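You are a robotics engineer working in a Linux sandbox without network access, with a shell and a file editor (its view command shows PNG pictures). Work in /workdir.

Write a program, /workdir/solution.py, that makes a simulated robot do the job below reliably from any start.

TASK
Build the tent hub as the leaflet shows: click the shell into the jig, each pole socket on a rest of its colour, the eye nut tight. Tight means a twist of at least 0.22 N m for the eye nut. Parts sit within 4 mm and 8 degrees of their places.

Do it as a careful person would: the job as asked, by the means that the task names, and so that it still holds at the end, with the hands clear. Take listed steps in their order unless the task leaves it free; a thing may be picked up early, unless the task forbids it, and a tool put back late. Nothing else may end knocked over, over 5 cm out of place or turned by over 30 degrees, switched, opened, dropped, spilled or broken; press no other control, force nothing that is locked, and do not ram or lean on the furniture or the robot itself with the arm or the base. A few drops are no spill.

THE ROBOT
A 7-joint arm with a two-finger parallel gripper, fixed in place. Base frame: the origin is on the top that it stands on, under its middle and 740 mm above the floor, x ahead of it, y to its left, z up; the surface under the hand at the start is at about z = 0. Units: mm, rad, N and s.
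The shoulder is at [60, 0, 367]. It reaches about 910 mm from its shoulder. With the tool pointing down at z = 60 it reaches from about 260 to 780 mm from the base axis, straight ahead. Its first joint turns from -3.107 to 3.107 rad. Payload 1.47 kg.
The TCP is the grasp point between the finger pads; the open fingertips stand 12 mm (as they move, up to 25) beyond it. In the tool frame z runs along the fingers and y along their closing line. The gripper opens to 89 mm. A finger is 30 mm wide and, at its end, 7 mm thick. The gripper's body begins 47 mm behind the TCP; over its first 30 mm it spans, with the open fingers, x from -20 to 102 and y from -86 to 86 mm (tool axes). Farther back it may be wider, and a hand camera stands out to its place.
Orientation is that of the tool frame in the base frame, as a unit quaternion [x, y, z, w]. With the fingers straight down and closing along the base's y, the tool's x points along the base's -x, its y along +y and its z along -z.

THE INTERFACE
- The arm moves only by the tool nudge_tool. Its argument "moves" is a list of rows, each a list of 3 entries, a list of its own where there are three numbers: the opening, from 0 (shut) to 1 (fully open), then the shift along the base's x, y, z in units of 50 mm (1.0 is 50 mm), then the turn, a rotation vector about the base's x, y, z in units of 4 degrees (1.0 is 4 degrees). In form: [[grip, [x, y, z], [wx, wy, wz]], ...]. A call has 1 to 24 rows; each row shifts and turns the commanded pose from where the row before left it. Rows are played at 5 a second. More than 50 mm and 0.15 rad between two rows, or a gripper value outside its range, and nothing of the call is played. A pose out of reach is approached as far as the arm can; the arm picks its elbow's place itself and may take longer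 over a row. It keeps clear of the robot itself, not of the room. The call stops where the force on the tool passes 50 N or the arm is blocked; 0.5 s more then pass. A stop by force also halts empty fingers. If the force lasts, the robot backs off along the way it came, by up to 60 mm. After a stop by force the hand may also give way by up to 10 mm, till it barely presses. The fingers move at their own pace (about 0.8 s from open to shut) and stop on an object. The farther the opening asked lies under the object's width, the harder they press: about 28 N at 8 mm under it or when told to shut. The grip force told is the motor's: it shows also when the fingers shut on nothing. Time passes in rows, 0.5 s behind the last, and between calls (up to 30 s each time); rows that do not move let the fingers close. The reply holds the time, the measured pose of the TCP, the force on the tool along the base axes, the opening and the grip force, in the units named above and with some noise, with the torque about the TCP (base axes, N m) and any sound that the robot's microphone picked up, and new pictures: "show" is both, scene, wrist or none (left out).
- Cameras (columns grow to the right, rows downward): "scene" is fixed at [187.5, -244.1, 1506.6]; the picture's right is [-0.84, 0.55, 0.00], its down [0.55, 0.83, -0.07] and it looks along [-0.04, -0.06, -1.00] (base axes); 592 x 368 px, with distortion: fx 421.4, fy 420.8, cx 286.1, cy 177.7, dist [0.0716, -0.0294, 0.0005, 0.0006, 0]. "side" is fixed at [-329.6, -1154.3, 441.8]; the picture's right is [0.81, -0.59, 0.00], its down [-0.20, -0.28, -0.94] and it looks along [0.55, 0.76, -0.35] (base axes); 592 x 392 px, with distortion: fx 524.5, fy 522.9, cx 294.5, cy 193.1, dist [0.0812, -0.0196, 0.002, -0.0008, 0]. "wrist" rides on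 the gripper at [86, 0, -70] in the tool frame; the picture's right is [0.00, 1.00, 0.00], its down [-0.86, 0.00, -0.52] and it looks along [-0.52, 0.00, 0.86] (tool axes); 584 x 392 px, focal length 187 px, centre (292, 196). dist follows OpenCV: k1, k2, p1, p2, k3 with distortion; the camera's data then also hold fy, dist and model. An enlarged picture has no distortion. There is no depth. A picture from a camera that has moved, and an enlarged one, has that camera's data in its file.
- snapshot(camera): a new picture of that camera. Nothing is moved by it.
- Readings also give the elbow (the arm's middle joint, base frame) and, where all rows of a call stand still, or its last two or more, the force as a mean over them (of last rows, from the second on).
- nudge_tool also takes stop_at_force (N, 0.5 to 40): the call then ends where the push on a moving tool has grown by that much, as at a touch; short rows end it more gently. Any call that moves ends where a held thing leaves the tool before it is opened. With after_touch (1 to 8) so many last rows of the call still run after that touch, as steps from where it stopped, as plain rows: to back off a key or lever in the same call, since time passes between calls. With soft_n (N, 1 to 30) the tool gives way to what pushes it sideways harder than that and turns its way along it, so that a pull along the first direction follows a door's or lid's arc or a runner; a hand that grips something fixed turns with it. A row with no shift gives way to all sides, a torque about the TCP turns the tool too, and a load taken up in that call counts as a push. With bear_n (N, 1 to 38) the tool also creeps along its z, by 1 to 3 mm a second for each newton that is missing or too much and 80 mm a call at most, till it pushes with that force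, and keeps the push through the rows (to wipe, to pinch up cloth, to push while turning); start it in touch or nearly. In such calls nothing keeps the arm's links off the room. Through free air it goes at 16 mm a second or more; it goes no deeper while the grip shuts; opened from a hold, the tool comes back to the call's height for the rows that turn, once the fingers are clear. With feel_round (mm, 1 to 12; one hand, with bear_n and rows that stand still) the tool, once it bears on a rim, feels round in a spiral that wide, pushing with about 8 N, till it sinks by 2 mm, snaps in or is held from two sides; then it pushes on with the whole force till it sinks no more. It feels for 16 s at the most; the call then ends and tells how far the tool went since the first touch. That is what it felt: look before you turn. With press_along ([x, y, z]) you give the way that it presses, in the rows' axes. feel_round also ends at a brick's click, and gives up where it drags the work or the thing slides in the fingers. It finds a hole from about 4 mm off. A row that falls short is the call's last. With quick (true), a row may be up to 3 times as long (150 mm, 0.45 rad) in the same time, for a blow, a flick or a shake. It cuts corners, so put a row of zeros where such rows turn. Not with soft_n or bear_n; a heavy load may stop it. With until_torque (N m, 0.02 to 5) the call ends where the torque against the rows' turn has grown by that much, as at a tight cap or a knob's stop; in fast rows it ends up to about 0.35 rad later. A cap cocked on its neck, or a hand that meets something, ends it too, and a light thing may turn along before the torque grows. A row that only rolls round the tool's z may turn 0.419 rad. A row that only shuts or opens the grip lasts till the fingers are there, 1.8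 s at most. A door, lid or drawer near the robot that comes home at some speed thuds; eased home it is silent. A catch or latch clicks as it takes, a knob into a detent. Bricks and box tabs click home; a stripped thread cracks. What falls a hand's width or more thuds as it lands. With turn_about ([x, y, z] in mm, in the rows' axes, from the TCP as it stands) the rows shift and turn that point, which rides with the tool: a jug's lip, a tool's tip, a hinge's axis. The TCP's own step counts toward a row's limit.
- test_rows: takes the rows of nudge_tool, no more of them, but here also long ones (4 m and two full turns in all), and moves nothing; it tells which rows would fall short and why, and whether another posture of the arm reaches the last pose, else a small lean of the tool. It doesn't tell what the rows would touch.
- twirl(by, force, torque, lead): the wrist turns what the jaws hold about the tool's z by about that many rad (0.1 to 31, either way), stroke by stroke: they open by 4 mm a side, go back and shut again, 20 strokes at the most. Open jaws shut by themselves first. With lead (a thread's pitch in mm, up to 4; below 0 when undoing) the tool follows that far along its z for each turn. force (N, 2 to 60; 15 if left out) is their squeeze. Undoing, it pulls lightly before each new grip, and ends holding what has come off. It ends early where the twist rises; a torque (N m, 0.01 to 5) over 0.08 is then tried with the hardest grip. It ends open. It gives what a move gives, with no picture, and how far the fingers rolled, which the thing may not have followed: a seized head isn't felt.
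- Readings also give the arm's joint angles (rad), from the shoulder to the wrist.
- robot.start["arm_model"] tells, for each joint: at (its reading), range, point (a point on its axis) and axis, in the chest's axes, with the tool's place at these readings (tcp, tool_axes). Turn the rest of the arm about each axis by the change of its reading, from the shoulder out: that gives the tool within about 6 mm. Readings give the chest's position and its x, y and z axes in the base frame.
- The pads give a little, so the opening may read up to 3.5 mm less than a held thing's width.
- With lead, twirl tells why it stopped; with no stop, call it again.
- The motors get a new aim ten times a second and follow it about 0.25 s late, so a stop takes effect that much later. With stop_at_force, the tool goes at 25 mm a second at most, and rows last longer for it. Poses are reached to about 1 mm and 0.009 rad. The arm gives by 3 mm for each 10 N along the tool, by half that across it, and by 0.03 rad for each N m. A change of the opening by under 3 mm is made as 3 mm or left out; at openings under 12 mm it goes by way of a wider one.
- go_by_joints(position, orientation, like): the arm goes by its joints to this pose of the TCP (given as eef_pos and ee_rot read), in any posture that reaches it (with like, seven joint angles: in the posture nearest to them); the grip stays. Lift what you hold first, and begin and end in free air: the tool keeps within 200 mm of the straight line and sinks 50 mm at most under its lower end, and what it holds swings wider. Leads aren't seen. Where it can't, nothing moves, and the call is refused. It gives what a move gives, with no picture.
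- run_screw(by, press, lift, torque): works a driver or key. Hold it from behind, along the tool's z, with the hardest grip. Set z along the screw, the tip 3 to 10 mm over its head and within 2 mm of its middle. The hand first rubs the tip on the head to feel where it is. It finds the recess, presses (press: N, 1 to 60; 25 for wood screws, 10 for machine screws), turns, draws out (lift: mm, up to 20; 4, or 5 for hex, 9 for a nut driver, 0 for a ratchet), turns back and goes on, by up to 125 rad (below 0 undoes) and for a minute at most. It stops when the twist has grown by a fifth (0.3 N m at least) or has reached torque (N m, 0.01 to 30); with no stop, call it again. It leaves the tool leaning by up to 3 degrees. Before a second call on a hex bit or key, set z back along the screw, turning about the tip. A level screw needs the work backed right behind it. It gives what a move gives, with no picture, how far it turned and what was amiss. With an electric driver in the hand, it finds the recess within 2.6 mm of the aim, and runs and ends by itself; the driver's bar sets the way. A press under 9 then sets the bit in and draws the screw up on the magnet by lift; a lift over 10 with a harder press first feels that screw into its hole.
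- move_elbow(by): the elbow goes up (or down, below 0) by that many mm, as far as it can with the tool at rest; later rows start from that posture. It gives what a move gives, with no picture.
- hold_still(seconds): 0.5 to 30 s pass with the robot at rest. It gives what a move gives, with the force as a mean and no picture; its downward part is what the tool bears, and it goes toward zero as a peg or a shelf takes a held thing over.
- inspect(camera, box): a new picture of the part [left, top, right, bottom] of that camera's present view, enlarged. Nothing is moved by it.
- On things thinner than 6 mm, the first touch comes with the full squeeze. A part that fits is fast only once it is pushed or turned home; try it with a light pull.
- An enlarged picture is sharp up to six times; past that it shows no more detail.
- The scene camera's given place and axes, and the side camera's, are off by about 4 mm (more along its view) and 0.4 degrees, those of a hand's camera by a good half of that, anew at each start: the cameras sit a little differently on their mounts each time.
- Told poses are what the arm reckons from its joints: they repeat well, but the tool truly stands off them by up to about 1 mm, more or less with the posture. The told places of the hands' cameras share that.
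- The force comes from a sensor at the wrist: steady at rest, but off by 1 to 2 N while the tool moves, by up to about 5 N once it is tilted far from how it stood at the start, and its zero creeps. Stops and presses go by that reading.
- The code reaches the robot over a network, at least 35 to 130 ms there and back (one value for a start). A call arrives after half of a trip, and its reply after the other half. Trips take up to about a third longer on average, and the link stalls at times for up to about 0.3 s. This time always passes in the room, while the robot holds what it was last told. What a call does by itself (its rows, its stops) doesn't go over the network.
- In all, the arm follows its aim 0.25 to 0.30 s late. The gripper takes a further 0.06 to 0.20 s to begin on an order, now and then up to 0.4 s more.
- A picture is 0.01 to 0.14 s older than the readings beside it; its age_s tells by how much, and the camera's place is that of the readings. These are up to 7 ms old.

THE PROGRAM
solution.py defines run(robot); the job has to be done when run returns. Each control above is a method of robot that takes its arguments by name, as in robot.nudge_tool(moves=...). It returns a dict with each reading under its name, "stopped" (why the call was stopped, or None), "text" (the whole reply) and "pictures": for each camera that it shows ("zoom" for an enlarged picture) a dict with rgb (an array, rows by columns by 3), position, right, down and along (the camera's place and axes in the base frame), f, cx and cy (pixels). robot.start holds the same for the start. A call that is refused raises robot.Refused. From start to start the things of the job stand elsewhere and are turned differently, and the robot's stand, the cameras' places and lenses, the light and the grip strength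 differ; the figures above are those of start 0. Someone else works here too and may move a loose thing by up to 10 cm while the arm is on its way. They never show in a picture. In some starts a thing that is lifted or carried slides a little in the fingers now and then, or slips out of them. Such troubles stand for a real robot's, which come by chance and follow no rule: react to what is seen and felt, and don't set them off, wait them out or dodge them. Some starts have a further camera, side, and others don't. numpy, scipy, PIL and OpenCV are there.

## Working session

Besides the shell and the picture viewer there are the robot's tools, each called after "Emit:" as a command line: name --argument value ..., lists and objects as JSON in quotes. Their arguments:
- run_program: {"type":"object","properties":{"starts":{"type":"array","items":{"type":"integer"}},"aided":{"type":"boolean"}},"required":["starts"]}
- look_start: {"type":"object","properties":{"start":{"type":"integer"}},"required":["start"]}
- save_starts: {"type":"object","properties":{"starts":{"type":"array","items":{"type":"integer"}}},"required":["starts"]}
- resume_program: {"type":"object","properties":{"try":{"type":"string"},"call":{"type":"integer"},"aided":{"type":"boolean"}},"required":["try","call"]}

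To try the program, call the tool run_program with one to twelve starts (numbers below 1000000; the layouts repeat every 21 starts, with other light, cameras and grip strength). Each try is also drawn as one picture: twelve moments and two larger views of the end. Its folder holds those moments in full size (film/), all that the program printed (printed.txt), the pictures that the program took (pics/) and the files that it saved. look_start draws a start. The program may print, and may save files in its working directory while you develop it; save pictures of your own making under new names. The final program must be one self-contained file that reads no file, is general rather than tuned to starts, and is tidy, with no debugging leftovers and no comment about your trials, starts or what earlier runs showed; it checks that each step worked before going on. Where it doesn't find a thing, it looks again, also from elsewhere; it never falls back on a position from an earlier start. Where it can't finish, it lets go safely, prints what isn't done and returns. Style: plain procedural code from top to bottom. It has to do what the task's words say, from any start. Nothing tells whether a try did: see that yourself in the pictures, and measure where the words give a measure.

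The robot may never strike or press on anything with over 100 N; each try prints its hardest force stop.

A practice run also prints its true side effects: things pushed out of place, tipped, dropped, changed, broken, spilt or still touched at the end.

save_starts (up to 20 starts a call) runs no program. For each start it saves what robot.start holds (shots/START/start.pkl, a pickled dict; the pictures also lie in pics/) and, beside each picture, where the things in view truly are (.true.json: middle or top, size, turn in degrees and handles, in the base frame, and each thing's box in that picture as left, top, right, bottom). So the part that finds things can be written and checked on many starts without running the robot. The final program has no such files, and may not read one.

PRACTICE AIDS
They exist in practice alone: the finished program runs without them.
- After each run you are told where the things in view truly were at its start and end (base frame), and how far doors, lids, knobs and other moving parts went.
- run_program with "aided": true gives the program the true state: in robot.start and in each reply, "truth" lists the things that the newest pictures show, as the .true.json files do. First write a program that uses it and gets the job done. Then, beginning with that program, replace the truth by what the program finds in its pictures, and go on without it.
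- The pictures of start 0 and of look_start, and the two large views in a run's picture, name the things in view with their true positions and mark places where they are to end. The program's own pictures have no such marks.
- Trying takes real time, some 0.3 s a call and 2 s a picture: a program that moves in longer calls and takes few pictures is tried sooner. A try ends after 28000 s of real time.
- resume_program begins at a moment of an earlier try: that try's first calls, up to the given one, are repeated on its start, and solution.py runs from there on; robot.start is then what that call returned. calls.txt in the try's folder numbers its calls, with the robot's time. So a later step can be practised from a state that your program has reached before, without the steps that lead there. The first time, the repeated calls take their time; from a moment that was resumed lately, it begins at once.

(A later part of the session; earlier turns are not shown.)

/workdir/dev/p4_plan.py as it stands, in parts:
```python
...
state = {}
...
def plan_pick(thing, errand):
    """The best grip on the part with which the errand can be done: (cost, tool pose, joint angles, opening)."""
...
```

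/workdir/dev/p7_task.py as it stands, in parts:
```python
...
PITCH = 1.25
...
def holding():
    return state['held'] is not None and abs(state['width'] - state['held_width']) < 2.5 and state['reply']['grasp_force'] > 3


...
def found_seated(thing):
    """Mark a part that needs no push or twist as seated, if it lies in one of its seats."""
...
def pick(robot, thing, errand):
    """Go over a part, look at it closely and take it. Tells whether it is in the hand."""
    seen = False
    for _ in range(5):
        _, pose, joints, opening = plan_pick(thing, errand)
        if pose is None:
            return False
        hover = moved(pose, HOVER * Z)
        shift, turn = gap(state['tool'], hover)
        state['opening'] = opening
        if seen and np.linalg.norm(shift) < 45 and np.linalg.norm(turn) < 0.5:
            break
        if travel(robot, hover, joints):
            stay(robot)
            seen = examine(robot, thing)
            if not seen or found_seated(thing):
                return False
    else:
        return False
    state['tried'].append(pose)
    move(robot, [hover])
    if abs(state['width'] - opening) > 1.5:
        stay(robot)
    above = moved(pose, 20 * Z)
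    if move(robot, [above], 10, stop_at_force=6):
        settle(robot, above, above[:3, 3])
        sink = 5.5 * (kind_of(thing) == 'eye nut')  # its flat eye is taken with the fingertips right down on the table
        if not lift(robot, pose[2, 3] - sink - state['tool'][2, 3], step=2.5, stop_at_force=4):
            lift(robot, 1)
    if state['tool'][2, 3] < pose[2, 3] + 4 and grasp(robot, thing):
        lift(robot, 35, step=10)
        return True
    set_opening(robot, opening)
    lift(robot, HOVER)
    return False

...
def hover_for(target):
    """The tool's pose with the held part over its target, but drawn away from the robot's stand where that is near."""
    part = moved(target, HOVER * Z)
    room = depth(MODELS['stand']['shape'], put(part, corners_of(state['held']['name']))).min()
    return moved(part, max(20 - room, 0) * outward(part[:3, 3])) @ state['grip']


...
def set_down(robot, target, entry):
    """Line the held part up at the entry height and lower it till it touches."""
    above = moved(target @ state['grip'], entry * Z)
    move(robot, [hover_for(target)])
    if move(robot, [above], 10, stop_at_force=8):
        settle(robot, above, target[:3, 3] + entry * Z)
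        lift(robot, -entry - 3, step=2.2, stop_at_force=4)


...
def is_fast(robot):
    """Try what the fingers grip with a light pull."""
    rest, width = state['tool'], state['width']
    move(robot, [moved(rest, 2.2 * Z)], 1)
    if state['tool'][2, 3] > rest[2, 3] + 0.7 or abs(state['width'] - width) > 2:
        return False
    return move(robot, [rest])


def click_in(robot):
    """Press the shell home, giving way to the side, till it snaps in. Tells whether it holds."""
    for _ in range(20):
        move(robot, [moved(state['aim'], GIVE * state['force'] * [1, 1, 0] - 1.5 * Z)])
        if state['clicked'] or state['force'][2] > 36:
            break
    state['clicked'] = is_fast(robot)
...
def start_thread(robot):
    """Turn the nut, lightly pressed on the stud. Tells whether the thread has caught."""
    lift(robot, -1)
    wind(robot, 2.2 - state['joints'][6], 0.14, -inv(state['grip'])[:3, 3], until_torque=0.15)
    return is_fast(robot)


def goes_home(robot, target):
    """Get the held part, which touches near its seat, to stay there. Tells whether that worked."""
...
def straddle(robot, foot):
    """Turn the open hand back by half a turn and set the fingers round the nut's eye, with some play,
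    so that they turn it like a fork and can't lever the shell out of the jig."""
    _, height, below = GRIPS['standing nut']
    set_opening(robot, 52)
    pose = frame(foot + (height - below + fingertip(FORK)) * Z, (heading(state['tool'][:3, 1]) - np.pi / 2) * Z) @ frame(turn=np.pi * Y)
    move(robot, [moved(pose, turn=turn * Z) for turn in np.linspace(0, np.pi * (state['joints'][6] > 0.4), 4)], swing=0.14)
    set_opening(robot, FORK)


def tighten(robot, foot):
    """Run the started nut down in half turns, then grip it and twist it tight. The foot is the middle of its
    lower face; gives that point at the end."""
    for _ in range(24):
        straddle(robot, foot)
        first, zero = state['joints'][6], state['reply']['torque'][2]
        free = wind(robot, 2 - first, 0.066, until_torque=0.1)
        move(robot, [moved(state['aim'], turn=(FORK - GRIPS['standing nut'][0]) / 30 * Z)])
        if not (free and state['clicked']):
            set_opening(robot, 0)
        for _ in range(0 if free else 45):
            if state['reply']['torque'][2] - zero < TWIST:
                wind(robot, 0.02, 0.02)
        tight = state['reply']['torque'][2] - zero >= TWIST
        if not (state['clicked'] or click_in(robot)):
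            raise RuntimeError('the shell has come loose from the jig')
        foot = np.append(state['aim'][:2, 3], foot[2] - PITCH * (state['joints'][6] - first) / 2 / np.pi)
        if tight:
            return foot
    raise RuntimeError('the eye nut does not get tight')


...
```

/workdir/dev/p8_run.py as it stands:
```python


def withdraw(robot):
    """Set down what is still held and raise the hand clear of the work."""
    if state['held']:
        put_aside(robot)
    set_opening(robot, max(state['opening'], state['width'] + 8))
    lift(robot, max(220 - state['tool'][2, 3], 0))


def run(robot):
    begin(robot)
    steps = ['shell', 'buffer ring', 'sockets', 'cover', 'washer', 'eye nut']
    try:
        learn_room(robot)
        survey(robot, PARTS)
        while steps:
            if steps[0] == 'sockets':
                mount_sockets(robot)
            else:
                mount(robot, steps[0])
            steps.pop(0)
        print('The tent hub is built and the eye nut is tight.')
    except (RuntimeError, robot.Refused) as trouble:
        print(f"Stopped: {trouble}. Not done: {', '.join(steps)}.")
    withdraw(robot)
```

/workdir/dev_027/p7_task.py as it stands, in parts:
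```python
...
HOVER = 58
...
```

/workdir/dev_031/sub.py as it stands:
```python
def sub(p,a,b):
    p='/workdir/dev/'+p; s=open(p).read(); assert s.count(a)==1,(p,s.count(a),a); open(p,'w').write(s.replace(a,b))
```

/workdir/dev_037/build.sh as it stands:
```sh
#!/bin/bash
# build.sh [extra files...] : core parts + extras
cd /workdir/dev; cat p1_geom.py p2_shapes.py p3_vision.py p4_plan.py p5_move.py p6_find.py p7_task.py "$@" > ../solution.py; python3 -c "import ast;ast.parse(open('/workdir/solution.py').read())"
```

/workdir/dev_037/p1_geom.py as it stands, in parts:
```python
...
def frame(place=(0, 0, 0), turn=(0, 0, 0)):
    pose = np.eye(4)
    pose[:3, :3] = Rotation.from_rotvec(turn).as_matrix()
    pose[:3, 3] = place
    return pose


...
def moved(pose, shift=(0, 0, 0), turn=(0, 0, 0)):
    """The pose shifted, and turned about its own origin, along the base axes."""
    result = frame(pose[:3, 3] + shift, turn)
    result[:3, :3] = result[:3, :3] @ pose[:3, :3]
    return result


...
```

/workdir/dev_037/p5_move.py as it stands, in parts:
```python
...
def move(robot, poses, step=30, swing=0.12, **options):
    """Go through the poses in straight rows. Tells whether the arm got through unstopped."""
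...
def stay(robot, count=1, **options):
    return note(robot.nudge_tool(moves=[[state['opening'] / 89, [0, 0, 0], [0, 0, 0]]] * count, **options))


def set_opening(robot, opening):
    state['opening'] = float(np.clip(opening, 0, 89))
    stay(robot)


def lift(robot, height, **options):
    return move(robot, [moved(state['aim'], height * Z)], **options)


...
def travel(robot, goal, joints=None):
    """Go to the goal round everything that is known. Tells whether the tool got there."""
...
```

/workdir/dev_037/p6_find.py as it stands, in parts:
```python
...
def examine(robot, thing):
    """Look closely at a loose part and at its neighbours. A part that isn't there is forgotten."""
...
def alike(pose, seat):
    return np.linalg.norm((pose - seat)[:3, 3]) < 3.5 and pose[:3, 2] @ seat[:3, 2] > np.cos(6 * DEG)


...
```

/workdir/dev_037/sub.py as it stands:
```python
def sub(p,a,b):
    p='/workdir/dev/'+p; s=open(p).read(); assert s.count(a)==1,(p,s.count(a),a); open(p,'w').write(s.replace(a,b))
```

```bash
cd /workdir; cat > /tmp/e2.py <<'E'
import sys; sys.path.insert(0,'/workdir/dev')
from sub import sub
sub('p7_task.py',"""    move(robot, [moved(rest, 2.2 * Z)], 1)
    if state['tool'][2, 3] > rest[2, 3] + 0.7 or abs(state['width'] - width) > 2:
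        return False
    return move(robot, [rest])
""","""    move(robot, [rest])
    for _ in range(8):
        if state['tool'][2, 3] > rest[2, 3] + 0.7 or abs(state['width'] - width) > 2:
            return False
        if state['force'][2] < state['weight'] - 3:
            return move(robot, [rest])
        lift(robot, 0.6)
    return False
""")
sub('p7_task.py',"""    move(robot, [hover_for(target)])
    if move(robot, [above], 10, stop_at_force=8):""","""    move(robot, [hover_for(target)])
    state['weight'] = state['force'][2]
    if move(robot, [above], 10, stop_at_force=8):""")
sub('p7_task.py',"""    return is_fast(robot)


def goes_home""","""    return is_fast(robot) or holding() and not state['clicked'] and click_in(robot)


def goes_home""")
sub('p7_task.py',"Tells whether the thread has caught.\"\"\"","Tells whether the thread has caught, and the shell still holds.\"\"\"")
E
python3 /tmp/e2.py; cat dev/sum.sh; for s in 59 60 61 42 46 49 56; do echo "== $s"; grep -n "pick .* False\|held thing left\|locate\|in_place.*False\|REFUSED\|NONE\|examine_held.*False\|heard: [^s]\|out of reach\|blocked\|plan_push" runs/038_start$s/trace.txt | cut -c1-200; done
```

```text
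#!/bin/bash
# sum.sh RUNPREFIX : only the unusual lines of each trace
for d in /workdir/runs/$1*; do echo "== $(basename $d) pictures $(grep -c ' picture ' $d/trace.txt)"
grep -E 'missing|locate|pick .* False|route NONE|REFUSED|left the|pop|crack|thud|plan_push|in_place .* False|examine_held .* False|pick .* shift|feel_round|blocked|short' $d/trace.txt | sed -E "s/\{'bear_n.*\)\}/FEEL/; s/the held thing left the tool.*/DROP/; s/ \([0-9]\.[0-9]s\)//" | uniq | cut -c1-${W:-150} | head -${N:-25}; done
== 59
424:279 nudge 4  t483 [ 389.2 -333.1   80.8] F [0.6, 0.0, 0.5] T -0.01 w 0.0 22.6  stopped in row 4: the held thing left the tool; the commande 
436:  > locate eye nut mark 0.03 [ 389.6 -329.4    0.1] tilt 0.3 yaw 34.5 (15.3s)
== 60
172:  > plan_pick blue socket seat cost inf False op None (0.5s)
202:  > plan_pick blue socket seat cost inf False op None (0.6s)
230:  > plan_pick blue socket seat cost inf False op None (0.6s)
264:  > plan_pick blue socket seat cost inf False op None (0.5s)
265:  > plan_pick blue socket shift cost inf False op None (0.7s)
271:  > plan_pick blue socket shift cost inf False op None (0.7s)
273:  > plan_push blue socket ('[149.8 304.   34.8] tilt 0.0 yaw 16.0', array([166., 247.,  35.])) (1.6s)
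279:  > plan_pick blue socket seat cost inf False op None (0.9s)
314:  > pick blue socket shift False (11.1s)
353:  > pick blue socket shift False (10.5s)
391:  > pick blue socket shift False (10.7s)
685:484 nudge 2  t932 [301.7 290.5 108.1] F [1.0, 0.8, -0.7] T -0.09 w 9.7 3.8  stopped in row 2: the held thing left the tool; the commande 
== 61
== 42
103:  > plan_pick red socket seat cost inf False op None (1.5s)
118:80 go_by   t182 [  46.8 -268.3   66.6] F [-0.2, 0.3, 0.2] T -0.01 w 0.0 22.5 [-1.62  0.14  0.02  2.93  0.11  0.08  0.13] the held thing left the tool; the commanded pose is now the  stopped: the h
129:  > locate red socket mark 0.13 [  42.9 -237.3    9.1] tilt 89.7 yaw -98.3 (5.6s)
130:  > plan_pick red socket seat cost inf False op None (1.4s)
161:  > plan_pick red socket seat cost inf False op None (1.5s)
574:417 nudge 2  t824 [ 240.3 -349.9  107.9] F [0.1, 0.1, 0.1] T -0.01 w 13.3 0.1  stopped in row 2: the held thing left the tool; the commande 
== 46
100:  > plan_pick red socket seat cost inf False op None (0.5s)
129:  > plan_pick red socket seat cost inf False op None (0.5s)
130:  > plan_pick red socket shift cost inf False op None (0.6s)
136:  > plan_pick red socket shift cost inf False op None (0.8s)
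138:  > plan_push red socket ('[ 607.2 -276.5   38.8] tilt 0.0 yaw -36.2', array([ 572., -324.,   39.])) (1.3s)
154:  > plan_pick red socket seat cost inf False op None (1.6s)
155:  > pick red socket seat False (3.9s)
156:  > plan_pick red socket seat cost inf False op None (1.4s)
398:  > plan_pick eye nut stand cost inf False op None (0.5s)
399:  > plan_pick eye nut shift cost inf False op None (0.4s)
405:  > plan_pick eye nut shift cost inf False op None (0.5s)
407:  > plan_push eye nut ('[ 349.4 -145.    32.8] tilt 18.0 yaw -13.2', array([ 306., -134.,   33.])) (1.7s)
421:  > plan_pick eye nut stand cost inf False op None (0.5s)
422:  > pick eye nut stand False (3.2s)
423:  > plan_pick eye nut stand cost inf False op None (0.5s)
424:  > plan_pick eye nut shift cost inf False op None (0.4s)
430:  > plan_pick eye nut shift cost inf False op None (0.5s)
432:  > plan_push eye nut ('[ 344.3 -145.9   32.4] tilt 18.0 yaw -34.9', array([ 307., -120.,   32.])) (1.8s)
491:313 nudge 5 {'until_torque': 0.15} t584 [ 467.3 -240.5  115. ] F [-0.7, 0.7, -1.1] T 0.04 w 8.1 27.7   heard: pop
== 49
5:5 go_by_joints REFUSED it found no way there; nothing moved
636:473 nudge 2  t940 [ 240.2 -249.1  107.5] F [0.1, 0.1, -0.3] T -0.01 w 13.3 0.2  stopped in row 2: the held thing left the tool; the commande 
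== 56
347:228 nudge 1  t426 [ 629.9 -234.    61.8] F [-0.2, -0.4, -0.4] T 0.0 w 0.0 23.4  stopped in row 1: the held thing left the tool; the commande mean force: [-0.12, -0.26, -0.3]
357:  > locate washer mark 0.08 [ 631.1 -234.8    1.6] tilt 6.0 yaw -0.1 (4.0s)
384:  > plan_pick eye nut stand cost inf False op None (0.5s)
385:  > plan_pick eye nut shift cost inf False op None (0.5s)
391:  > plan_pick eye nut shift cost inf False op None (0.5s)
393:  > plan_push eye nut ('[ 848.6 -177.2   33.8] tilt 36.0 yaw 7.5', array([ 804., -185.,   34.])) (1.6s)
400:  > plan_pick eye nut stand cost inf False op None (0.5s)
401:  > plan_pick eye nut shift cost inf False op None (0.5s)
407:  > plan_pick eye nut shift cost inf False op None (0.5s)
409:  > plan_push eye nut ('[ 810.5 -184.5   33.2] tilt 36.0 yaw 20.7', array([ 768., -200.,   33.])) (1.6s)
415:  > plan_pick eye nut stand cost inf False op None (0.6s)
```

```bash
cd /workdir; sed -n '260,420p' runs/038_start60/trace.txt | grep -v "refit socket rest\|picture" | cut -c1-190
```

```text
174 nudge 1  t335 [340.4 359.1  49.1] F [-0.1, 0.5, -0.3] T 0.02 w 26.0 0.0   mean force: [-0.04, 0.36, 0.0]
175 nudge 5  t337 [340.2 358.3 107.4] F [-0.1, 0.5, -0.4] T 0.02 w 26.0 0.2   
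  > in_place blue socket True q 0.55 off [ 0.2 -1.  -0. ] turn [ 0.4 -0.2  0.1] (0.1s)
  > plan_pick blue socket seat cost inf False op None (0.5s)
  > plan_pick blue socket shift cost inf False op None (0.7s)
CHECKPOINT handle blue socket call 176
177 go_by   t340 [187.4 294.  150.6] F [0.0, 0.7, 0.0] T 0.01 w 26.0 0.0 [ 1.08  0.09  0.08  2.48 -0.01  0.91  0.01]  
178 nudge 1  t342 [187.9 293.7 150.2] F [-0.2, 0.3, -0.1] T 0.01 w 88.8 0.0   mean force: [-0.05, 0.39, -0.09]
  > refit blue socket q 0.57 [167.1 243.5   9. ] tilt 90.0 yaw -74.0 moved [ 0.9 -0.1 -0. ] (0.4s)
  > plan_pick blue socket shift cost inf False op None (0.7s)
180 nudge 1  t345 [187.9 293.7 150.1] F [-0.1, 0.2, 0.0] T 0.0 w 0.0 20.8   mean force: [-0.13, 0.31, -0.02]
  > plan_push blue socket ('[149.8 304.   34.8] tilt 0.0 yaw 16.0', array([166., 247.,  35.])) (1.6s)
181 go_by   t349 [149.3 304.5  93.1] F [0.0, 0.2, -0.2] T -0.01 w 0.0 20.7 [ 1.2   0.1   0.08  2.79 -0.04  0.25  1.04]  
182 nudge 20 {'stop_at_force': 4} t353 [149.7 305.1  35.4] F [0.0, 0.3, 0.1] T -0.01 w 0.0 20.7   
183 nudge 15 {'stop_at_force': 8} t357 [166.  247.9  35. ] F [0.0, 0.1, -0.1] T 0.0 w 0.0 20.8   
184 nudge 1  t358 [164.5 250.8  37.9] F [-0.2, 0.3, 0.0] T -0.01 w 0.0 21.3   
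185 nudge 5  t360 [164.6 250.2  96.1] F [0.0, -0.1, -0.4] T -0.01 w 0.0 20.4   
  > plan_pick blue socket seat cost inf False op None (0.9s)
  > plan_pick blue socket shift cost 16.4 [193.9 167.4  34.5] tilt 43.0 yaw -82.9 op 29.8 (1.1s)
CHECKPOINT handle blue socket call 185
  > plan_pick blue socket shift cost 16.4 [193.9 167.4  34.5] tilt 43.0 yaw -82.9 op 29.8 (1.0s)
186 go_by   t365 [193.2 168.   92.5] F [-0.3, 0.1, -0.3] T -0.02 w 0.0 20.6 [-0.08  0.07  0.42  2.97  1.31  0.74  0.42]  
187 nudge 1  t366 [193.6 168.1  92.5] F [-0.6, 0.4, -0.2] T -0.03 w 30.0 0.1   mean force: [-0.43, 0.3, -0.3]
  > refit blue socket q 0.65 [181.8 193.2   9. ] tilt 90.0 yaw -73.4 moved [  3.  -10.5   0. ] (0.6s)
  > plan_pick blue socket shift cost 12.3 [198.2 151.2  30.3] tilt 10.0 yaw 106.6 op 24.3 (0.9s)
189 nudge 4  t370 [237.6 223.   92.4] F [-0.4, 0.1, -0.3] T -0.04 w 23.9 0.1   
190 go_by   t373 [244.8 204.   88.9] F [-0.3, 0.0, -0.5] T 0.0 w 23.9 0.1 [ 0.19  0.09  0.59  2.81  0.07  0.41 -1.15]  
191 nudge 3  t374 [198.4 151.8  88.7] F [0.1, 0.3, -0.5] T 0.01 w 23.9 0.1   
192 nudge 1  t375 [198.4 151.7  88.6] F [0.1, 0.4, -0.2] T 0.0 w 23.9 0.1   mean force: [0.24, 0.35, -0.24]
  > refit blue socket q 0.52 [180.4 194.6   9. ] tilt 90.0 yaw -73.3 moved [-1.4  1.4  0. ] (0.3s)
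  > plan_pick blue socket shift cost 14.8 [196.7 147.4  33. ] tilt 42.2 yaw -77.8 op 29.8 (0.9s)
194 go_by   t379 [196.4 147.9  91.6] F [-0.6, 0.4, -0.3] T -0.03 w 23.9 0.0 [-0.06  0.03  0.31  3.01  1.32  0.74  0.28]  
195 nudge 1  t380 [196.5 148.1  91.5] F [-0.2, 0.4, -0.5] T 0.0 w 30.0 0.0   mean force: [-0.34, 0.39, -0.51]
  > refit blue socket q 0.66 [181.3 193.3   9. ] tilt 90.0 yaw -73.4 moved [ 1.  -1.3  0. ] (0.5s)
  > plan_pick blue socket shift cost 13.1 [197.7 151.2  30.3] tilt 10.0 yaw 106.6 op 24.3 (1.2s)
197 nudge 4  t385 [243.5 199.7  91.9] F [-0.3, 0.1, -0.3] T -0.01 w 23.9 0.0   
198 go_by   t387 [244.2 204.1  89. ] F [0.0, 0.3, -0.2] T 0.01 w 23.9 0.1 [ 0.26  0.09  0.52  2.8   0.09  0.42 -1.16]  
199 nudge 3  t388 [197.7 152.1  88.6] F [-0.2, 0.2, -0.5] T 0.01 w 23.9 0.0   
200 nudge 1  t389 [197.4 152.   88.1] F [-0.2, 0.2, -0.3] T 0.01 w 23.9 0.1   mean force: [-0.11, 0.1, -0.34]
  > refit blue socket q 0.51 [180.3 194.6   9. ] tilt 90.0 yaw -73.4 moved [-1.   1.3  0. ] (0.3s)
  > plan_pick blue socket shift cost 15.2 [196.6 147.3  33. ] tilt 42.2 yaw -77.9 op 29.8 (1.2s)
202 go_by   t394 [196.3 148.4  90.6] F [-0.3, 0.5, -0.2] T 0.0 w 23.9 0.1 [0.01 0.04 0.24 3.01 1.33 0.74 0.27]  
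203 nudge 1  t395 [196.1 148.4  90.6] F [-0.4, 0.3, -0.2] T -0.02 w 30.0 0.1   mean force: [-0.33, 0.34, -0.22]
  > refit blue socket q 0.66 [181.5 193.3   9. ] tilt 89.9 yaw -73.4 moved [ 1.2 -1.2  0. ] (0.5s)
  > pick blue socket shift False (11.1s)
  > plan_pick blue socket seat cost 14.6 [192.8 171.5  35. ] tilt 36.2 yaw -80.4 op 29.8 (0.8s)
  > plan_pick blue socket shift cost 12.3 [198.  151.3  30.3] tilt 10.0 yaw 106.6 op 24.3 (0.9s)
CHECKPOINT handle blue socket call 204
  > plan_pick blue socket shift cost 12.3 [198.  151.3  30.3] tilt 10.0 yaw 106.6 op 24.3 (0.8s)
205 nudge 4  t401 [243.3 200.4  90.5] F [-0.3, 0.0, -0.4] T -0.01 w 23.9 0.0   
206 go_by   t403 [245.3 204.3  88.4] F [-0.3, 0.1, -0.3] T 0.0 w 23.9 0.1 [ 0.31  0.09  0.48  2.8   0.11  0.41 -1.18]  
207 nudge 3  t404 [197.8 151.4  88.8] F [-0.4, -0.1, -0.4] T 0.0 w 23.9 0.0   
208 nudge 1  t405 [197.9 151.6  88.7] F [-0.2, 0.2, -0.5] T 0.0 w 23.9 0.1   mean force: [-0.2, 0.15, -0.44]
  > refit blue socket q 0.52 [180.3 194.8   9. ] tilt 89.9 yaw -73.3 moved [-1.2  1.4  0. ] (0.4s)
  > plan_pick blue socket shift cost 14.8 [196.6 147.5  33. ] tilt 42.2 yaw -77.8 op 29.8 (1.2s)
210 go_by   t410 [196.7 148.3  91.3] F [-0.5, 0.3, -0.6] T -0.03 w 23.9 0.2 [0.04 0.04 0.2  3.01 1.32 0.75 0.28]  
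211 nudge 1  t411 [196.5 148.2  91.2] F [-0.4, 0.2, -0.3] T -0.03 w 30.0 0.0   mean force: [-0.33, 0.24, -0.44]
  > refit blue socket q 0.67 [181.5 193.2   9. ] tilt 89.9 yaw -73.4 moved [ 1.2 -1.6 -0. ] (0.6s)
  > plan_pick blue socket shift cost 13.1 [197.9 151.1  30.3] tilt 10.0 yaw 106.6 op 24.3 (1.3s)
213 nudge 4  t416 [244.  199.7  90.8] F [-0.1, -0.4, -0.8] T -0.02 w 23.9 0.1   
214 go_by   t418 [244.6 203.2  88.8] F [0.0, -0.1, -0.1] T -0.01 w 23.9 0.1 [ 0.34  0.09  0.45  2.8   0.11  0.42 -1.18]  
215 nudge 3  t419 [197.9 151.7  88.6] F [0.2, 0.0, -0.4] T 0.0 w 23.9 0.0   
216 nudge 1  t420 [197.7 151.5  88.2] F [0.0, 0.2, 0.0] T 0.0 w 23.9 0.0   mean force: [-0.06, 0.21, -0.11]
  > refit blue socket q 0.52 [180.4 194.6   9. ] tilt 89.9 yaw -73.4 moved [-1.1  1.5  0. ] (0.3s)
  > plan_pick blue socket shift cost 15.2 [196.6 147.4  33. ] tilt 42.2 yaw -77.9 op 29.8 (1.1s)
218 nudge 4  t423 [245.7 203.1  87.8] F [0.2, 0.1, -0.1] T 0.0 w 30.0 0.1   
219 go_by   t426 [244.  199.2  91.2] F [0.2, 0.2, -0.5] T 0.03 w 30.0 0.1 [-0.07  0.16  0.47  2.83  1.38  0.68  0.39]  
220 nudge 3  t427 [196.1 148.1  91.6] F [0.1, 0.1, -0.4] T 0.03 w 30.0 0.1   
221 nudge 1  t428 [196.3 148.5  91.5] F [0.2, 0.1, -0.5] T 0.02 w 30.0 0.1   mean force: [0.11, 0.02, -0.43]
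  > refit blue socket q 0.67 [181.1 193.3   9. ] tilt 89.9 yaw -73.4 moved [ 0.7 -1.4  0. ] (0.4s)
  > plan_pick blue socket shift cost 13.1 [197.5 151.2  30.3] tilt 10.0 yaw 106.6 op 24.3 (1.2s)
223 nudge 4  t432 [243.3 200.4  91.6] F [0.1, 0.2, -0.3] T 0.02 w 23.9 0.0   
224 go_by   t434 [244.2 203.3  88.9] F [-0.1, 0.1, 0.0] T 0.0 w 23.9 0.1 [ 0.17  0.09  0.6   2.81  0.08  0.41 -1.16]  
225 nudge 3  t436 [197.9 152.   88.1] F [0.4, 0.8, -0.3] T 0.03 w 23.9 0.0   
226 nudge 1  t436 [197.8 152.   87.8] F [0.1, 0.3, -0.1] T 0.0 w 23.9 0.0   mean force: [0.14, 0.32, -0.18]
  > refit blue socket q 0.52 [180.3 194.4   9. ] tilt 89.9 yaw -73.3 moved [-0.8  1.2  0. ] (0.3s)
  > pick blue socket shift False (10.5s)
  > plan_pick blue socket seat cost 15.5 [188.9 181.3  34.1] tilt 43.0 yaw -82.2 op 24.3 (0.7s)
  > plan_pick blue socket shift cost 14.8 [196.7 147.2  33.1] tilt 42.2 yaw -77.8 op 29.8 (1.0s)
CHECKPOINT handle blue socket call 227
  > plan_pick blue socket shift cost 14.8 [196.7 147.2  33.1] tilt 42.2 yaw -77.8 op 29.8 (1.0s)
228 go_by   t443 [196.8 147.5  91.5] F [-0.1, 0.0, -0.4] T 0.0 w 23.9 0.0 [0.03 0.04 0.21 3.01 1.31 0.75 0.28]  
229 nudge 1  t444 [196.5 147.4  91.4] F [-0.1, 0.1, -0.3] T 0.0 w 30.0 0.1   mean force: [-0.06, 0.14, -0.33]
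  > refit blue socket q 0.67 [181.5 193.    9. ] tilt 89.9 yaw -73.4 moved [ 1.2 -1.4 -0. ] (0.6s)
  > plan_pick blue socket shift cost 12.4 [197.9 150.9  30.3] tilt 10.0 yaw 106.5 op 24.3 (0.8s)
231 nudge 4  t448 [244.7 199.4  91.8] F [0.2, 0.7, -0.3] T 0.04 w 23.9 0.1   
232 go_by   t450 [245.  203.2  88.4] F [-0.1, -0.1, -0.4] T -0.01 w 23.9 0.1 [ 0.32  0.09  0.46  2.81  0.12  0.41 -1.18]  
233 nudge 3  t451 [198.  151.3  88.4] F [0.1, 0.1, -0.4] T -0.01 w 23.9 0.0   
234 nudge 1  t452 [197.9 151.5  88.2] F [0.3, 0.2, -0.5] T 0.0 w 23.9 0.1   mean force: [0.24, 0.2, -0.52]
  > refit blue socket q 0.52 [180.2 194.8   9. ] tilt 89.9 yaw -73.4 moved [-1.3  1.8  0. ] (0.3s)
  > plan_pick blue socket shift cost 15.3 [196.5 147.6  33.1] tilt 42.2 yaw -77.9 op 29.8 (1.1s)
236 nudge 4  t455 [245.7 202.7  88.4] F [0.2, 0.2, -0.7] T -0.01 w 30.0 0.1   
237 go_by   t458 [243.4 199.5  91.1] F [-0.2, 0.0, -0.2] T -0.02 w 30.0 0.1 [-0.02  0.16  0.41  2.83  1.38  0.69  0.38]  
238 nudge 3  t459 [195.9 148.7  91.2] F [0.1, 0.7, -0.4] T 0.04 w 30.0 0.2   
239 nudge 1  t460 [196.1 149.1  91.1] F [0.1, 0.6, -0.4] T 0.03 w 30.0 0.0   mean force: [0.06, 0.62, -0.4]
  > refit blue socket q 0.67 [181.4 193.2   9. ] tilt 89.9 yaw -73.4 moved [ 1.2 -1.7 -0. ] (0.5s)
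  > plan_pick blue socket shift cost 13.1 [197.8 151.1  30.4] tilt 10.0 yaw 106.6 op 24.3 (1.1s)
241 nudge 4  t464 [243.4 201.   91. ] F [0.1, 0.1, -0.4] T 0.0 w 23.9 0.1   
242 go_by   t467 [244.6 204.1  88.9] F [0.0, 0.0, -0.2] T -0.01 w 23.9 0.0 [ 0.22  0.09  0.56  2.81  0.09  0.41 -1.16]  
243 nudge 3  t468 [198.  151.2  88.5] F [0.1, 0.0, -0.4] T 0.0 w 23.9 0.1   
244 nudge 1  t469 [198.2 151.6  88.6] F [0.2, 0.3, -0.5] T 0.0 w 23.9 0.1   mean force: [0.11, 0.25, -0.39]
  > refit blue socket q 0.52 [180.2 194.5   9. ] tilt 89.8 yaw -73.4 moved [-1.1  1.3  0. ] (0.3s)
  > plan_pick blue socket shift cost 15.2 [196.5 147.2  33.1] tilt 42.2 yaw -77.9 op 29.8 (1.1s)
246 go_by   t473 [196.8 148.2  91.8] F [0.1, 0.4, -0.4] T 0.02 w 23.9 0.0 [-0.03  0.03  0.27  3.01  1.32  0.75  0.28]  
247 nudge 1  t474 [196.5 148.3  91.7] F [0.0, 0.5, -0.2] T 0.02 w 30.0 0.1   mean force: [-0.14, 0.45, -0.35]
  > refit blue socket q 0.67 [181.6 192.9   9. ] tilt 89.8 yaw -73.4 moved [ 1.3 -1.6 -0. ] (0.5s)
  > pick blue socket shift False (10.7s)
  > plan_pick blue socket seat cost 14.6 [192.8 171.1  35. ] tilt 36.2 yaw -80.4 op 29.8 (0.9s)
  > plan_pick blue socket shift cost 12.4 [198.  150.8  30.4] tilt 10.0 yaw 106.5 op 24.3 (0.9s)
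CHECKPOINT handle blue socket call 248
  > plan_pick blue socket shift cost 12.4 [198.  150.8  30.4] tilt 10.0 yaw 106.5 op 24.3 (0.9s)
249 nudge 4  t480 [243.8 199.9  92.3] F [-0.3, 0.0, -0.5] T -0.02 w 23.9 0.1   
250 go_by   t482 [244.9 203.6  88. ] F [0.0, 0.1, -0.4] T -0.01 w 23.9 0.1 [ 0.28  0.09  0.5   2.8   0.09  0.42 -1.17]  
251 nudge 3  t484 [197.8 151.4  88.3] F [-0.2, 0.1, -0.4] T 0.0 w 23.9 0.1   
252 nudge 1  t484 [197.9 151.6  88.3] F [0.1, 0.3, -0.2] T 0.0 w 23.9 0.0   mean force: [0.13, 0.29, -0.32]
  > refit blue socket q 0.52 [180.5 194.7   9. ] tilt 89.8 yaw -73.4 moved [-1.1  1.8  0. ] (0.3s)
  > plan_pick blue socket shift cost 11.6 [197.  152.6  30.4] tilt 10.0 yaw 106.6 op 24.3 (0.9s)
254 nudge 1  t487 [196.7 153.8  88.5] F [0.1, 0.1, -0.3] T 0.0 w 23.9 0.0   
255 nudge 4 {'stop_at_force': 6} t489 [197.  153.3  50.6] F [0.0, 0.2, -0.2] T 0.0 w 23.9 0.0   
256 nudge 9 {'stop_at_force': 4} t491 [196.6 153.4  30.2] F [0.2, 0.0, -0.2] T -0.01 w 23.9 0.1   
257 nudge 1  t492 [196.6 153.4  30.2] F [0.2, -0.1, -0.1] T -0.02 w 18.5 28.1   mean force: [0.21, -0.04, -0.09]
258 nudge 4  t494 [196.6 153.1  65.8] F [0.3, 0.3, -0.7] T 0.0 w 18.5 28.0   
  > pick blue socket shift True (2.5s)
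259 nudge 2  t496 [197.1 152.5 110.3] F [0.2, 0.3, -0.6] T -0.01 w 18.5 28.2   
260 go_by   t498 [333.1 341.7 110.1] F [0.6, 0.2, -0.3] T 0.02 w 18.5 28.3 [ 0.39  0.4   0.39  2.27  0.27  0.63 -1.33]  
261 go_by   t499 [529.8 356.4 110.4] F [0.1, 0.0, -0.6] T -0.01 w 18.5 27.7 [ 0.57  0.8   0.06  1.5   0.04  1.   -1.15]  
262 nudge 1  t500 [529.2 356.5  87.8] F [0.1, 0.2, -0.7] T -0.01 w 18.5 28.0   
  > examine_held blue socket True [45.  -0.3 21.5] change [ 0.  -0.3  0.1] turn [ 0.   0.1 -0.1] q [0.56 0.56 0.6  0.3 ] (0.3s)
264 nudge 1  t502 [529.9 356.5  87.8] F [-0.3, 0.1, -0.7] T 0.0 w 18.5 27.9   
265 nudge 5 {'stop_at_force': 8} t504 [529.4 356.5  42. ] F [0.2, 0.4, -0.3] T 0.01 w 18.5 28.0   
266 nudge 1  t505 [530.5 356.5  41.5] F [0.0, 0.1, -0.5] T 0.0 w 18.5 27.9   
267 nudge 1  t506 [530.5 356.5  41.6] F [-0.2, 0.1, -0.5] T 0.0 w 18.5 27.7   
268 nudge 1  t506 [529.4 357.5  42.9] F [0.0, 0.6, -0.9] T 0.0 w 18.1 27.8   
269 nudge 7 {'stop_at_force': 4} t509 [530.2 357.5  30.2] F [0.3, 0.2, 0.0] T 0.0 w 18.1 27.5  stopped in row 7: the force on the tool changed by as much a 
```

```bash
cd /workdir; sed -n '675,712p' runs/038_start60/trace.txt | cut -c1-190; echo; sed -n '486,510p' runs/038_start46/trace.txt | cut -c1-190
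```

```text
474 nudge 10 {'until_torque': 0.1} t909 [301.1 290.3 108.1] F [1.1, -1.4, 0.0] T 0.05 w 13.7 1.6   
475 nudge 10 {'until_torque': 0.1} t912 [301.3 290.1 107.8] F [-1.8, -0.1, -0.6] T 0.05 w 13.7 1.2   
476 nudge 2  t913 [302.1 290.6 108.3] F [1.1, 1.0, -0.5] T 0.01 w 13.2 0.1   
477 nudge 1  t914 [301.9 290.7 106.9] F [0.6, 0.9, -0.9] T 0.01 w 52.1 0.0   mean force: [0.7, 0.97, -0.73]
478 nudge 24  t920 [301.6 289.9 109. ] F [1.2, 0.8, -0.8] T 0.0 w 52.1 0.0   
479 nudge 1  t920 [301.5 290.1 110. ] F [0.5, 0.9, -0.6] T 0.0 w 52.1 0.1   
480 nudge 1  t922 [301.4 289.9 109.5] F [0.7, 0.8, -0.6] T 0.0 w 13.2 0.1   mean force: [0.67, 0.86, -0.69]
481 nudge 11 {'until_torque': 0.1} t925 [301.7 290.2 108.7] F [-1.5, 0.6, -0.4] T 0.04 w 13.7 1.1   
482 nudge 11 {'until_torque': 0.1} t928 [301.4 290.8 108.6] F [-0.2, 2.3, -1.0] T 0.02 w 13.2 1.1   
483 nudge 11 {'until_torque': 0.1} t931 [301.7 290.3 108. ] F [0.9, 0.4, -1.0] T 0.1 w 9.2 3.0  stopped in row 11: the torque grew by the amount asked; the  
484 nudge 2  t932 [301.7 290.5 108.1] F [1.0, 0.8, -0.7] T -0.09 w 9.7 3.8  stopped in row 2: the held thing left the tool; the commande 
485 nudge 1  t934 [301.7 290.5 108. ] F [1.2, 0.8, -0.7] T 0.01 w 8.0 27.8   mean force: [0.88, 0.76, -0.68]
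486 nudge 1  t934 [301.7 290.4 108. ] F [0.9, 0.3, -0.7] T 0.09 w 8.0 27.6   
487 nudge 1  t935 [301.8 290.4 108. ] F [-0.1, -0.4, 2.1] T 0.11 w 8.0 27.9   
488 nudge 1  t936 [301.8 290.4 108. ] F [-0.1, -0.4, 2.1] T 0.12 w 8.0 28.2   
489 nudge 1  t937 [301.8 290.3 108. ] F [-0.2, -0.2, 2.5] T 0.13 w 8.0 27.8   
490 nudge 1  t938 [301.8 290.3 108. ] F [0.8, 0.8, -0.4] T 0.13 w 8.0 28.0   
491 nudge 1  t939 [301.9 290.3 108. ] F [-0.2, -0.2, 2.5] T 0.13 w 8.0 28.0   
492 nudge 1  t939 [301.9 290.2 108. ] F [-0.4, -0.2, 2.6] T 0.14 w 8.0 27.2   
493 nudge 1  t940 [301.9 290.2 108. ] F [0.6, 0.6, -0.2] T 0.16 w 8.0 28.0   
494 nudge 1  t941 [301.9 290.2 108. ] F [0.2, -0.3, 2.2] T 0.15 w 8.0 28.0   
495 nudge 1  t942 [301.9 290.1 108. ] F [0.4, -0.3, 2.5] T 0.17 w 8.0 28.1   
496 nudge 1  t943 [301.9 290.1 108. ] F [-1.3, 0.2, 0.0] T 0.22 w 8.0 27.4   
497 nudge 1  t944 [301.9 290.1 108. ] F [-0.1, -0.5, 1.3] T 0.21 w 8.0 27.7   
498 nudge 1  t944 [301.9 290.1 108. ] F [0.0, -0.6, 2.1] T 0.25 w 8.0 28.5   
499 nudge 1  t945 [301.9 290.  108. ] F [0.3, -0.6, 2.2] T 0.24 w 8.0 28.4   
500 nudge 1  t946 [301.9 290.  108. ] F [0.8, 0.6, -0.5] T 0.23 w 8.0 27.8   
501 nudge 1  t947 [301.9 290.  108. ] F [0.1, -0.1, 2.0] T 0.3 w 8.0 28.0   
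502 nudge 1  t948 [302.  289.9 108. ] F [-0.1, -0.4, 2.5] T 0.32 w 8.0 27.8   
503 nudge 1  t948 [302.  289.9 108. ] F [0.0, -0.4, 2.3] T 0.33 w 8.0 27.8   
  > tighten end [302.7 289.6  62.5] (0.5s)
504 nudge 1  t950 [302.1 290.3 107.2] F [0.9, 0.7, -0.9] T 0.01 w 51.7 0.0   mean force: [0.55, 0.54, -0.1]
505 nudge 5  t952 [302.2 289.6 165.6] F [0.7, 1.2, -0.6] T 0.01 w 51.7 0.1   
506 nudge 1  t952 [302.2 289.7 165.7] F [0.6, 0.8, -0.9] T 0.0 w 59.6 0.1   mean force: [0.63, 0.86, -0.83]
507 nudge 2  t954 [302.3 289.8 220.2] F [0.9, 0.5, -0.9] T 0.0 w 59.6 0.0   

309 nudge 4 {'stop_at_force': 8} t579 [ 467.2 -241.2  125.7] F [0.2, 0.1, -0.6] T 0.0 w 8.1 27.9   
310 nudge 1  t580 [ 467.8 -240.1  125.6] F [0.3, 0.0, -0.6] T 0.0 w 8.1 28.1   
311 nudge 10 {'stop_at_force': 4} t581 [ 467.4 -240.   117. ] F [-0.3, -0.2, -0.8] T 0.0 w 8.1 27.7  stopped in row 6: the force on the tool changed by as much a 
  > set_down left 9.5 part [ 466.1 -240.7   70.9] tilt 0.3 yaw -61.0 target [ 466.6 -241.3   61.4] tilt 0.0 yaw -60.7 (0.0s)
312 nudge 1  t582 [ 467.5 -240.4  115.4] F [-2.0, 0.4, -0.6] T 0.01 w 8.1 28.3   
313 nudge 5 {'until_torque': 0.15} t584 [ 467.3 -240.5  115. ] F [-0.7, 0.7, -1.1] T 0.04 w 8.1 27.7   heard: pop
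314 nudge 5 {'until_torque': 0.15} t586 [ 467.3 -240.4  114.9] F [-0.2, 0.4, -0.2] T 0.01 w 8.1 27.9   
315 nudge 5 {'until_torque': 0.15} t587 [ 467.4 -240.6  114.7] F [0.6, -0.3, 0.2] T 0.01 w 8.1 27.6   
316 nudge 5 {'until_torque': 0.15} t589 [ 467.3 -240.7  114.6] F [-0.6, 0.9, 3.0] T 0.05 w 8.1 27.5   
317 nudge 5 {'until_torque': 0.15} t590 [ 467.1 -240.6  114.4] F [-0.1, -0.5, 0.3] T 0.02 w 8.1 27.6   
318 nudge 5 {'until_torque': 0.15} t592 [ 467.1 -240.6  114.4] F [-1.4, 0.5, 2.5] T 0.03 w 8.1 28.5   
319 nudge 5 {'until_torque': 0.15} t594 [ 467.  -240.5  114.3] F [0.0, -0.3, 0.2] T 0.02 w 8.1 28.0   
320 nudge 3  t595 [ 467.4 -240.6  114.5] F [-0.6, -0.1, -4.2] T 0.02 w 8.1 28.0   
321 nudge 1  t596 [ 467.2 -240.8  114.3] F [-1.3, 0.5, -1.4] T 0.03 w 8.1 28.0   
322 nudge 1  t597 [ 467.4 -240.5  114. ] F [0.2, -0.2, 0.0] T 0.0 w 52.0 0.1   mean force: [-0.02, 0.0, -0.28]
323 nudge 24  t602 [ 467.9 -241.7  113.1] F [0.4, 0.2, -0.3] T 0.01 w 52.0 0.1   
324 nudge 1  t603 [ 467.7 -241.2  113.2] F [0.3, 0.4, -0.1] T 0.0 w 52.0 0.0   
325 nudge 1  t605 [ 467.7 -241.1  112.9] F [0.1, -0.1, -0.3] T 0.01 w 12.7 0.0   mean force: [0.18, -0.04, -0.28]
326 nudge 12 {'until_torque': 0.1} t608 [ 467.7 -241.   112.7] F [0.5, 1.1, 0.2] T 0.04 w 13.7 1.1   
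327 nudge 12 {'until_torque': 0.1} t611 [ 467.3 -241.3  112.6] F [-1.1, -1.4, 0.4] T 0.04 w 13.3 0.6   
328 nudge 12 {'until_torque': 0.1} t614 [ 467.1 -240.9  111.6] F [-1.7, -0.2, 0.3] T 0.04 w 13.3 0.8   
329 nudge 12 {'until_torque': 0.1} t617 [ 467.2 -240.8  111.3] F [0.0, 1.2, -0.3] T 0.04 w 13.3 1.2   
330 nudge 2  t618 [ 467.2 -242.   111.4] F [0.7, -0.2, 0.0] T 0.0 w 12.7 0.1   
331 nudge 1  t619 [ 466.9 -240.8  111.4] F [-0.9, 1.9, 0.3] T 0.01 w 8.1 27.8   mean force: [-0.39, 1.2, 0.2]
332 nudge 1  t620 [ 466.8 -240.7  111.4] F [-0.8, 1.3, 2.5] T 0.02 w 8.1 27.9   
```

```bash
cd /workdir; cat > /tmp/e3.py <<'E'
import sys; sys.path.insert(0,'/workdir/dev')
from sub import sub
sub('p7_task.py',"""    seen = False
    for _ in range(5):
        _, pose, joints, opening = plan_pick(thing, errand)""","""    looks = 0
    for _ in range(5):
        _, pose, joints, opening = plan_pick(thing, errand)""")
sub('p7_task.py',"""        if seen and np.linalg.norm(shift) < 45 and np.linalg.norm(turn) < 0.5:
            break
        if travel(robot, hover, joints):
            stay(robot)
            seen = examine(robot, thing)
            if not seen or found_seated(thing):
                return False
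""","""        if looks and np.linalg.norm(shift) < 45 and np.linalg.norm(turn) < 0.5:
            break
        if travel(robot, hover, joints):
            stay(robot)
            looks, before = looks + 1, thing['pose']
            if not examine(robot, thing) or found_seated(thing):
                return False
            if looks > 2 and alike(thing['pose'], before):
                break
""")
sub('p7_task.py',"""        if not (state['clicked'] or click_in(robot)):
            raise RuntimeError('the shell has come loose from the jig')
        foot = np.append(state['aim'][:2, 3], foot[2] - PITCH * (state['joints'][6] - first) / 2 / np.pi)
        if tight:
            return foot
""","""        if not (state['clicked'] or any(click_in(robot) for _ in range(3))):
            raise RuntimeError('the shell has come loose from the jig')
        foot = np.append(state['aim'][:2, 3], foot[2] - PITCH * (state['joints'][6] - first) / 2 / np.pi)
        set_opening(robot, 52)
        if tight and state['clicked']:
            return foot
""")
sub('p7_task.py',"""    set_opening(robot, 52)
    pose = frame(foot""","""    pose = frame(foot""")
sub('p7_task.py',"""    for _ in range(24):
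        straddle(robot, foot)""","""    set_opening(robot, 52)
    for _ in range(24):
        straddle(robot, foot)""")
sub('p7_task.py',"""[:3, 3])
        set_opening(robot, 52)
        lift(robot, HOVER, step=12)""","""[:3, 3])
        lift(robot, HOVER, step=12)""")
E
python3 /tmp/e3.py; dev/build.sh p8_run.py hooks.py
```

```text
(no output)
```

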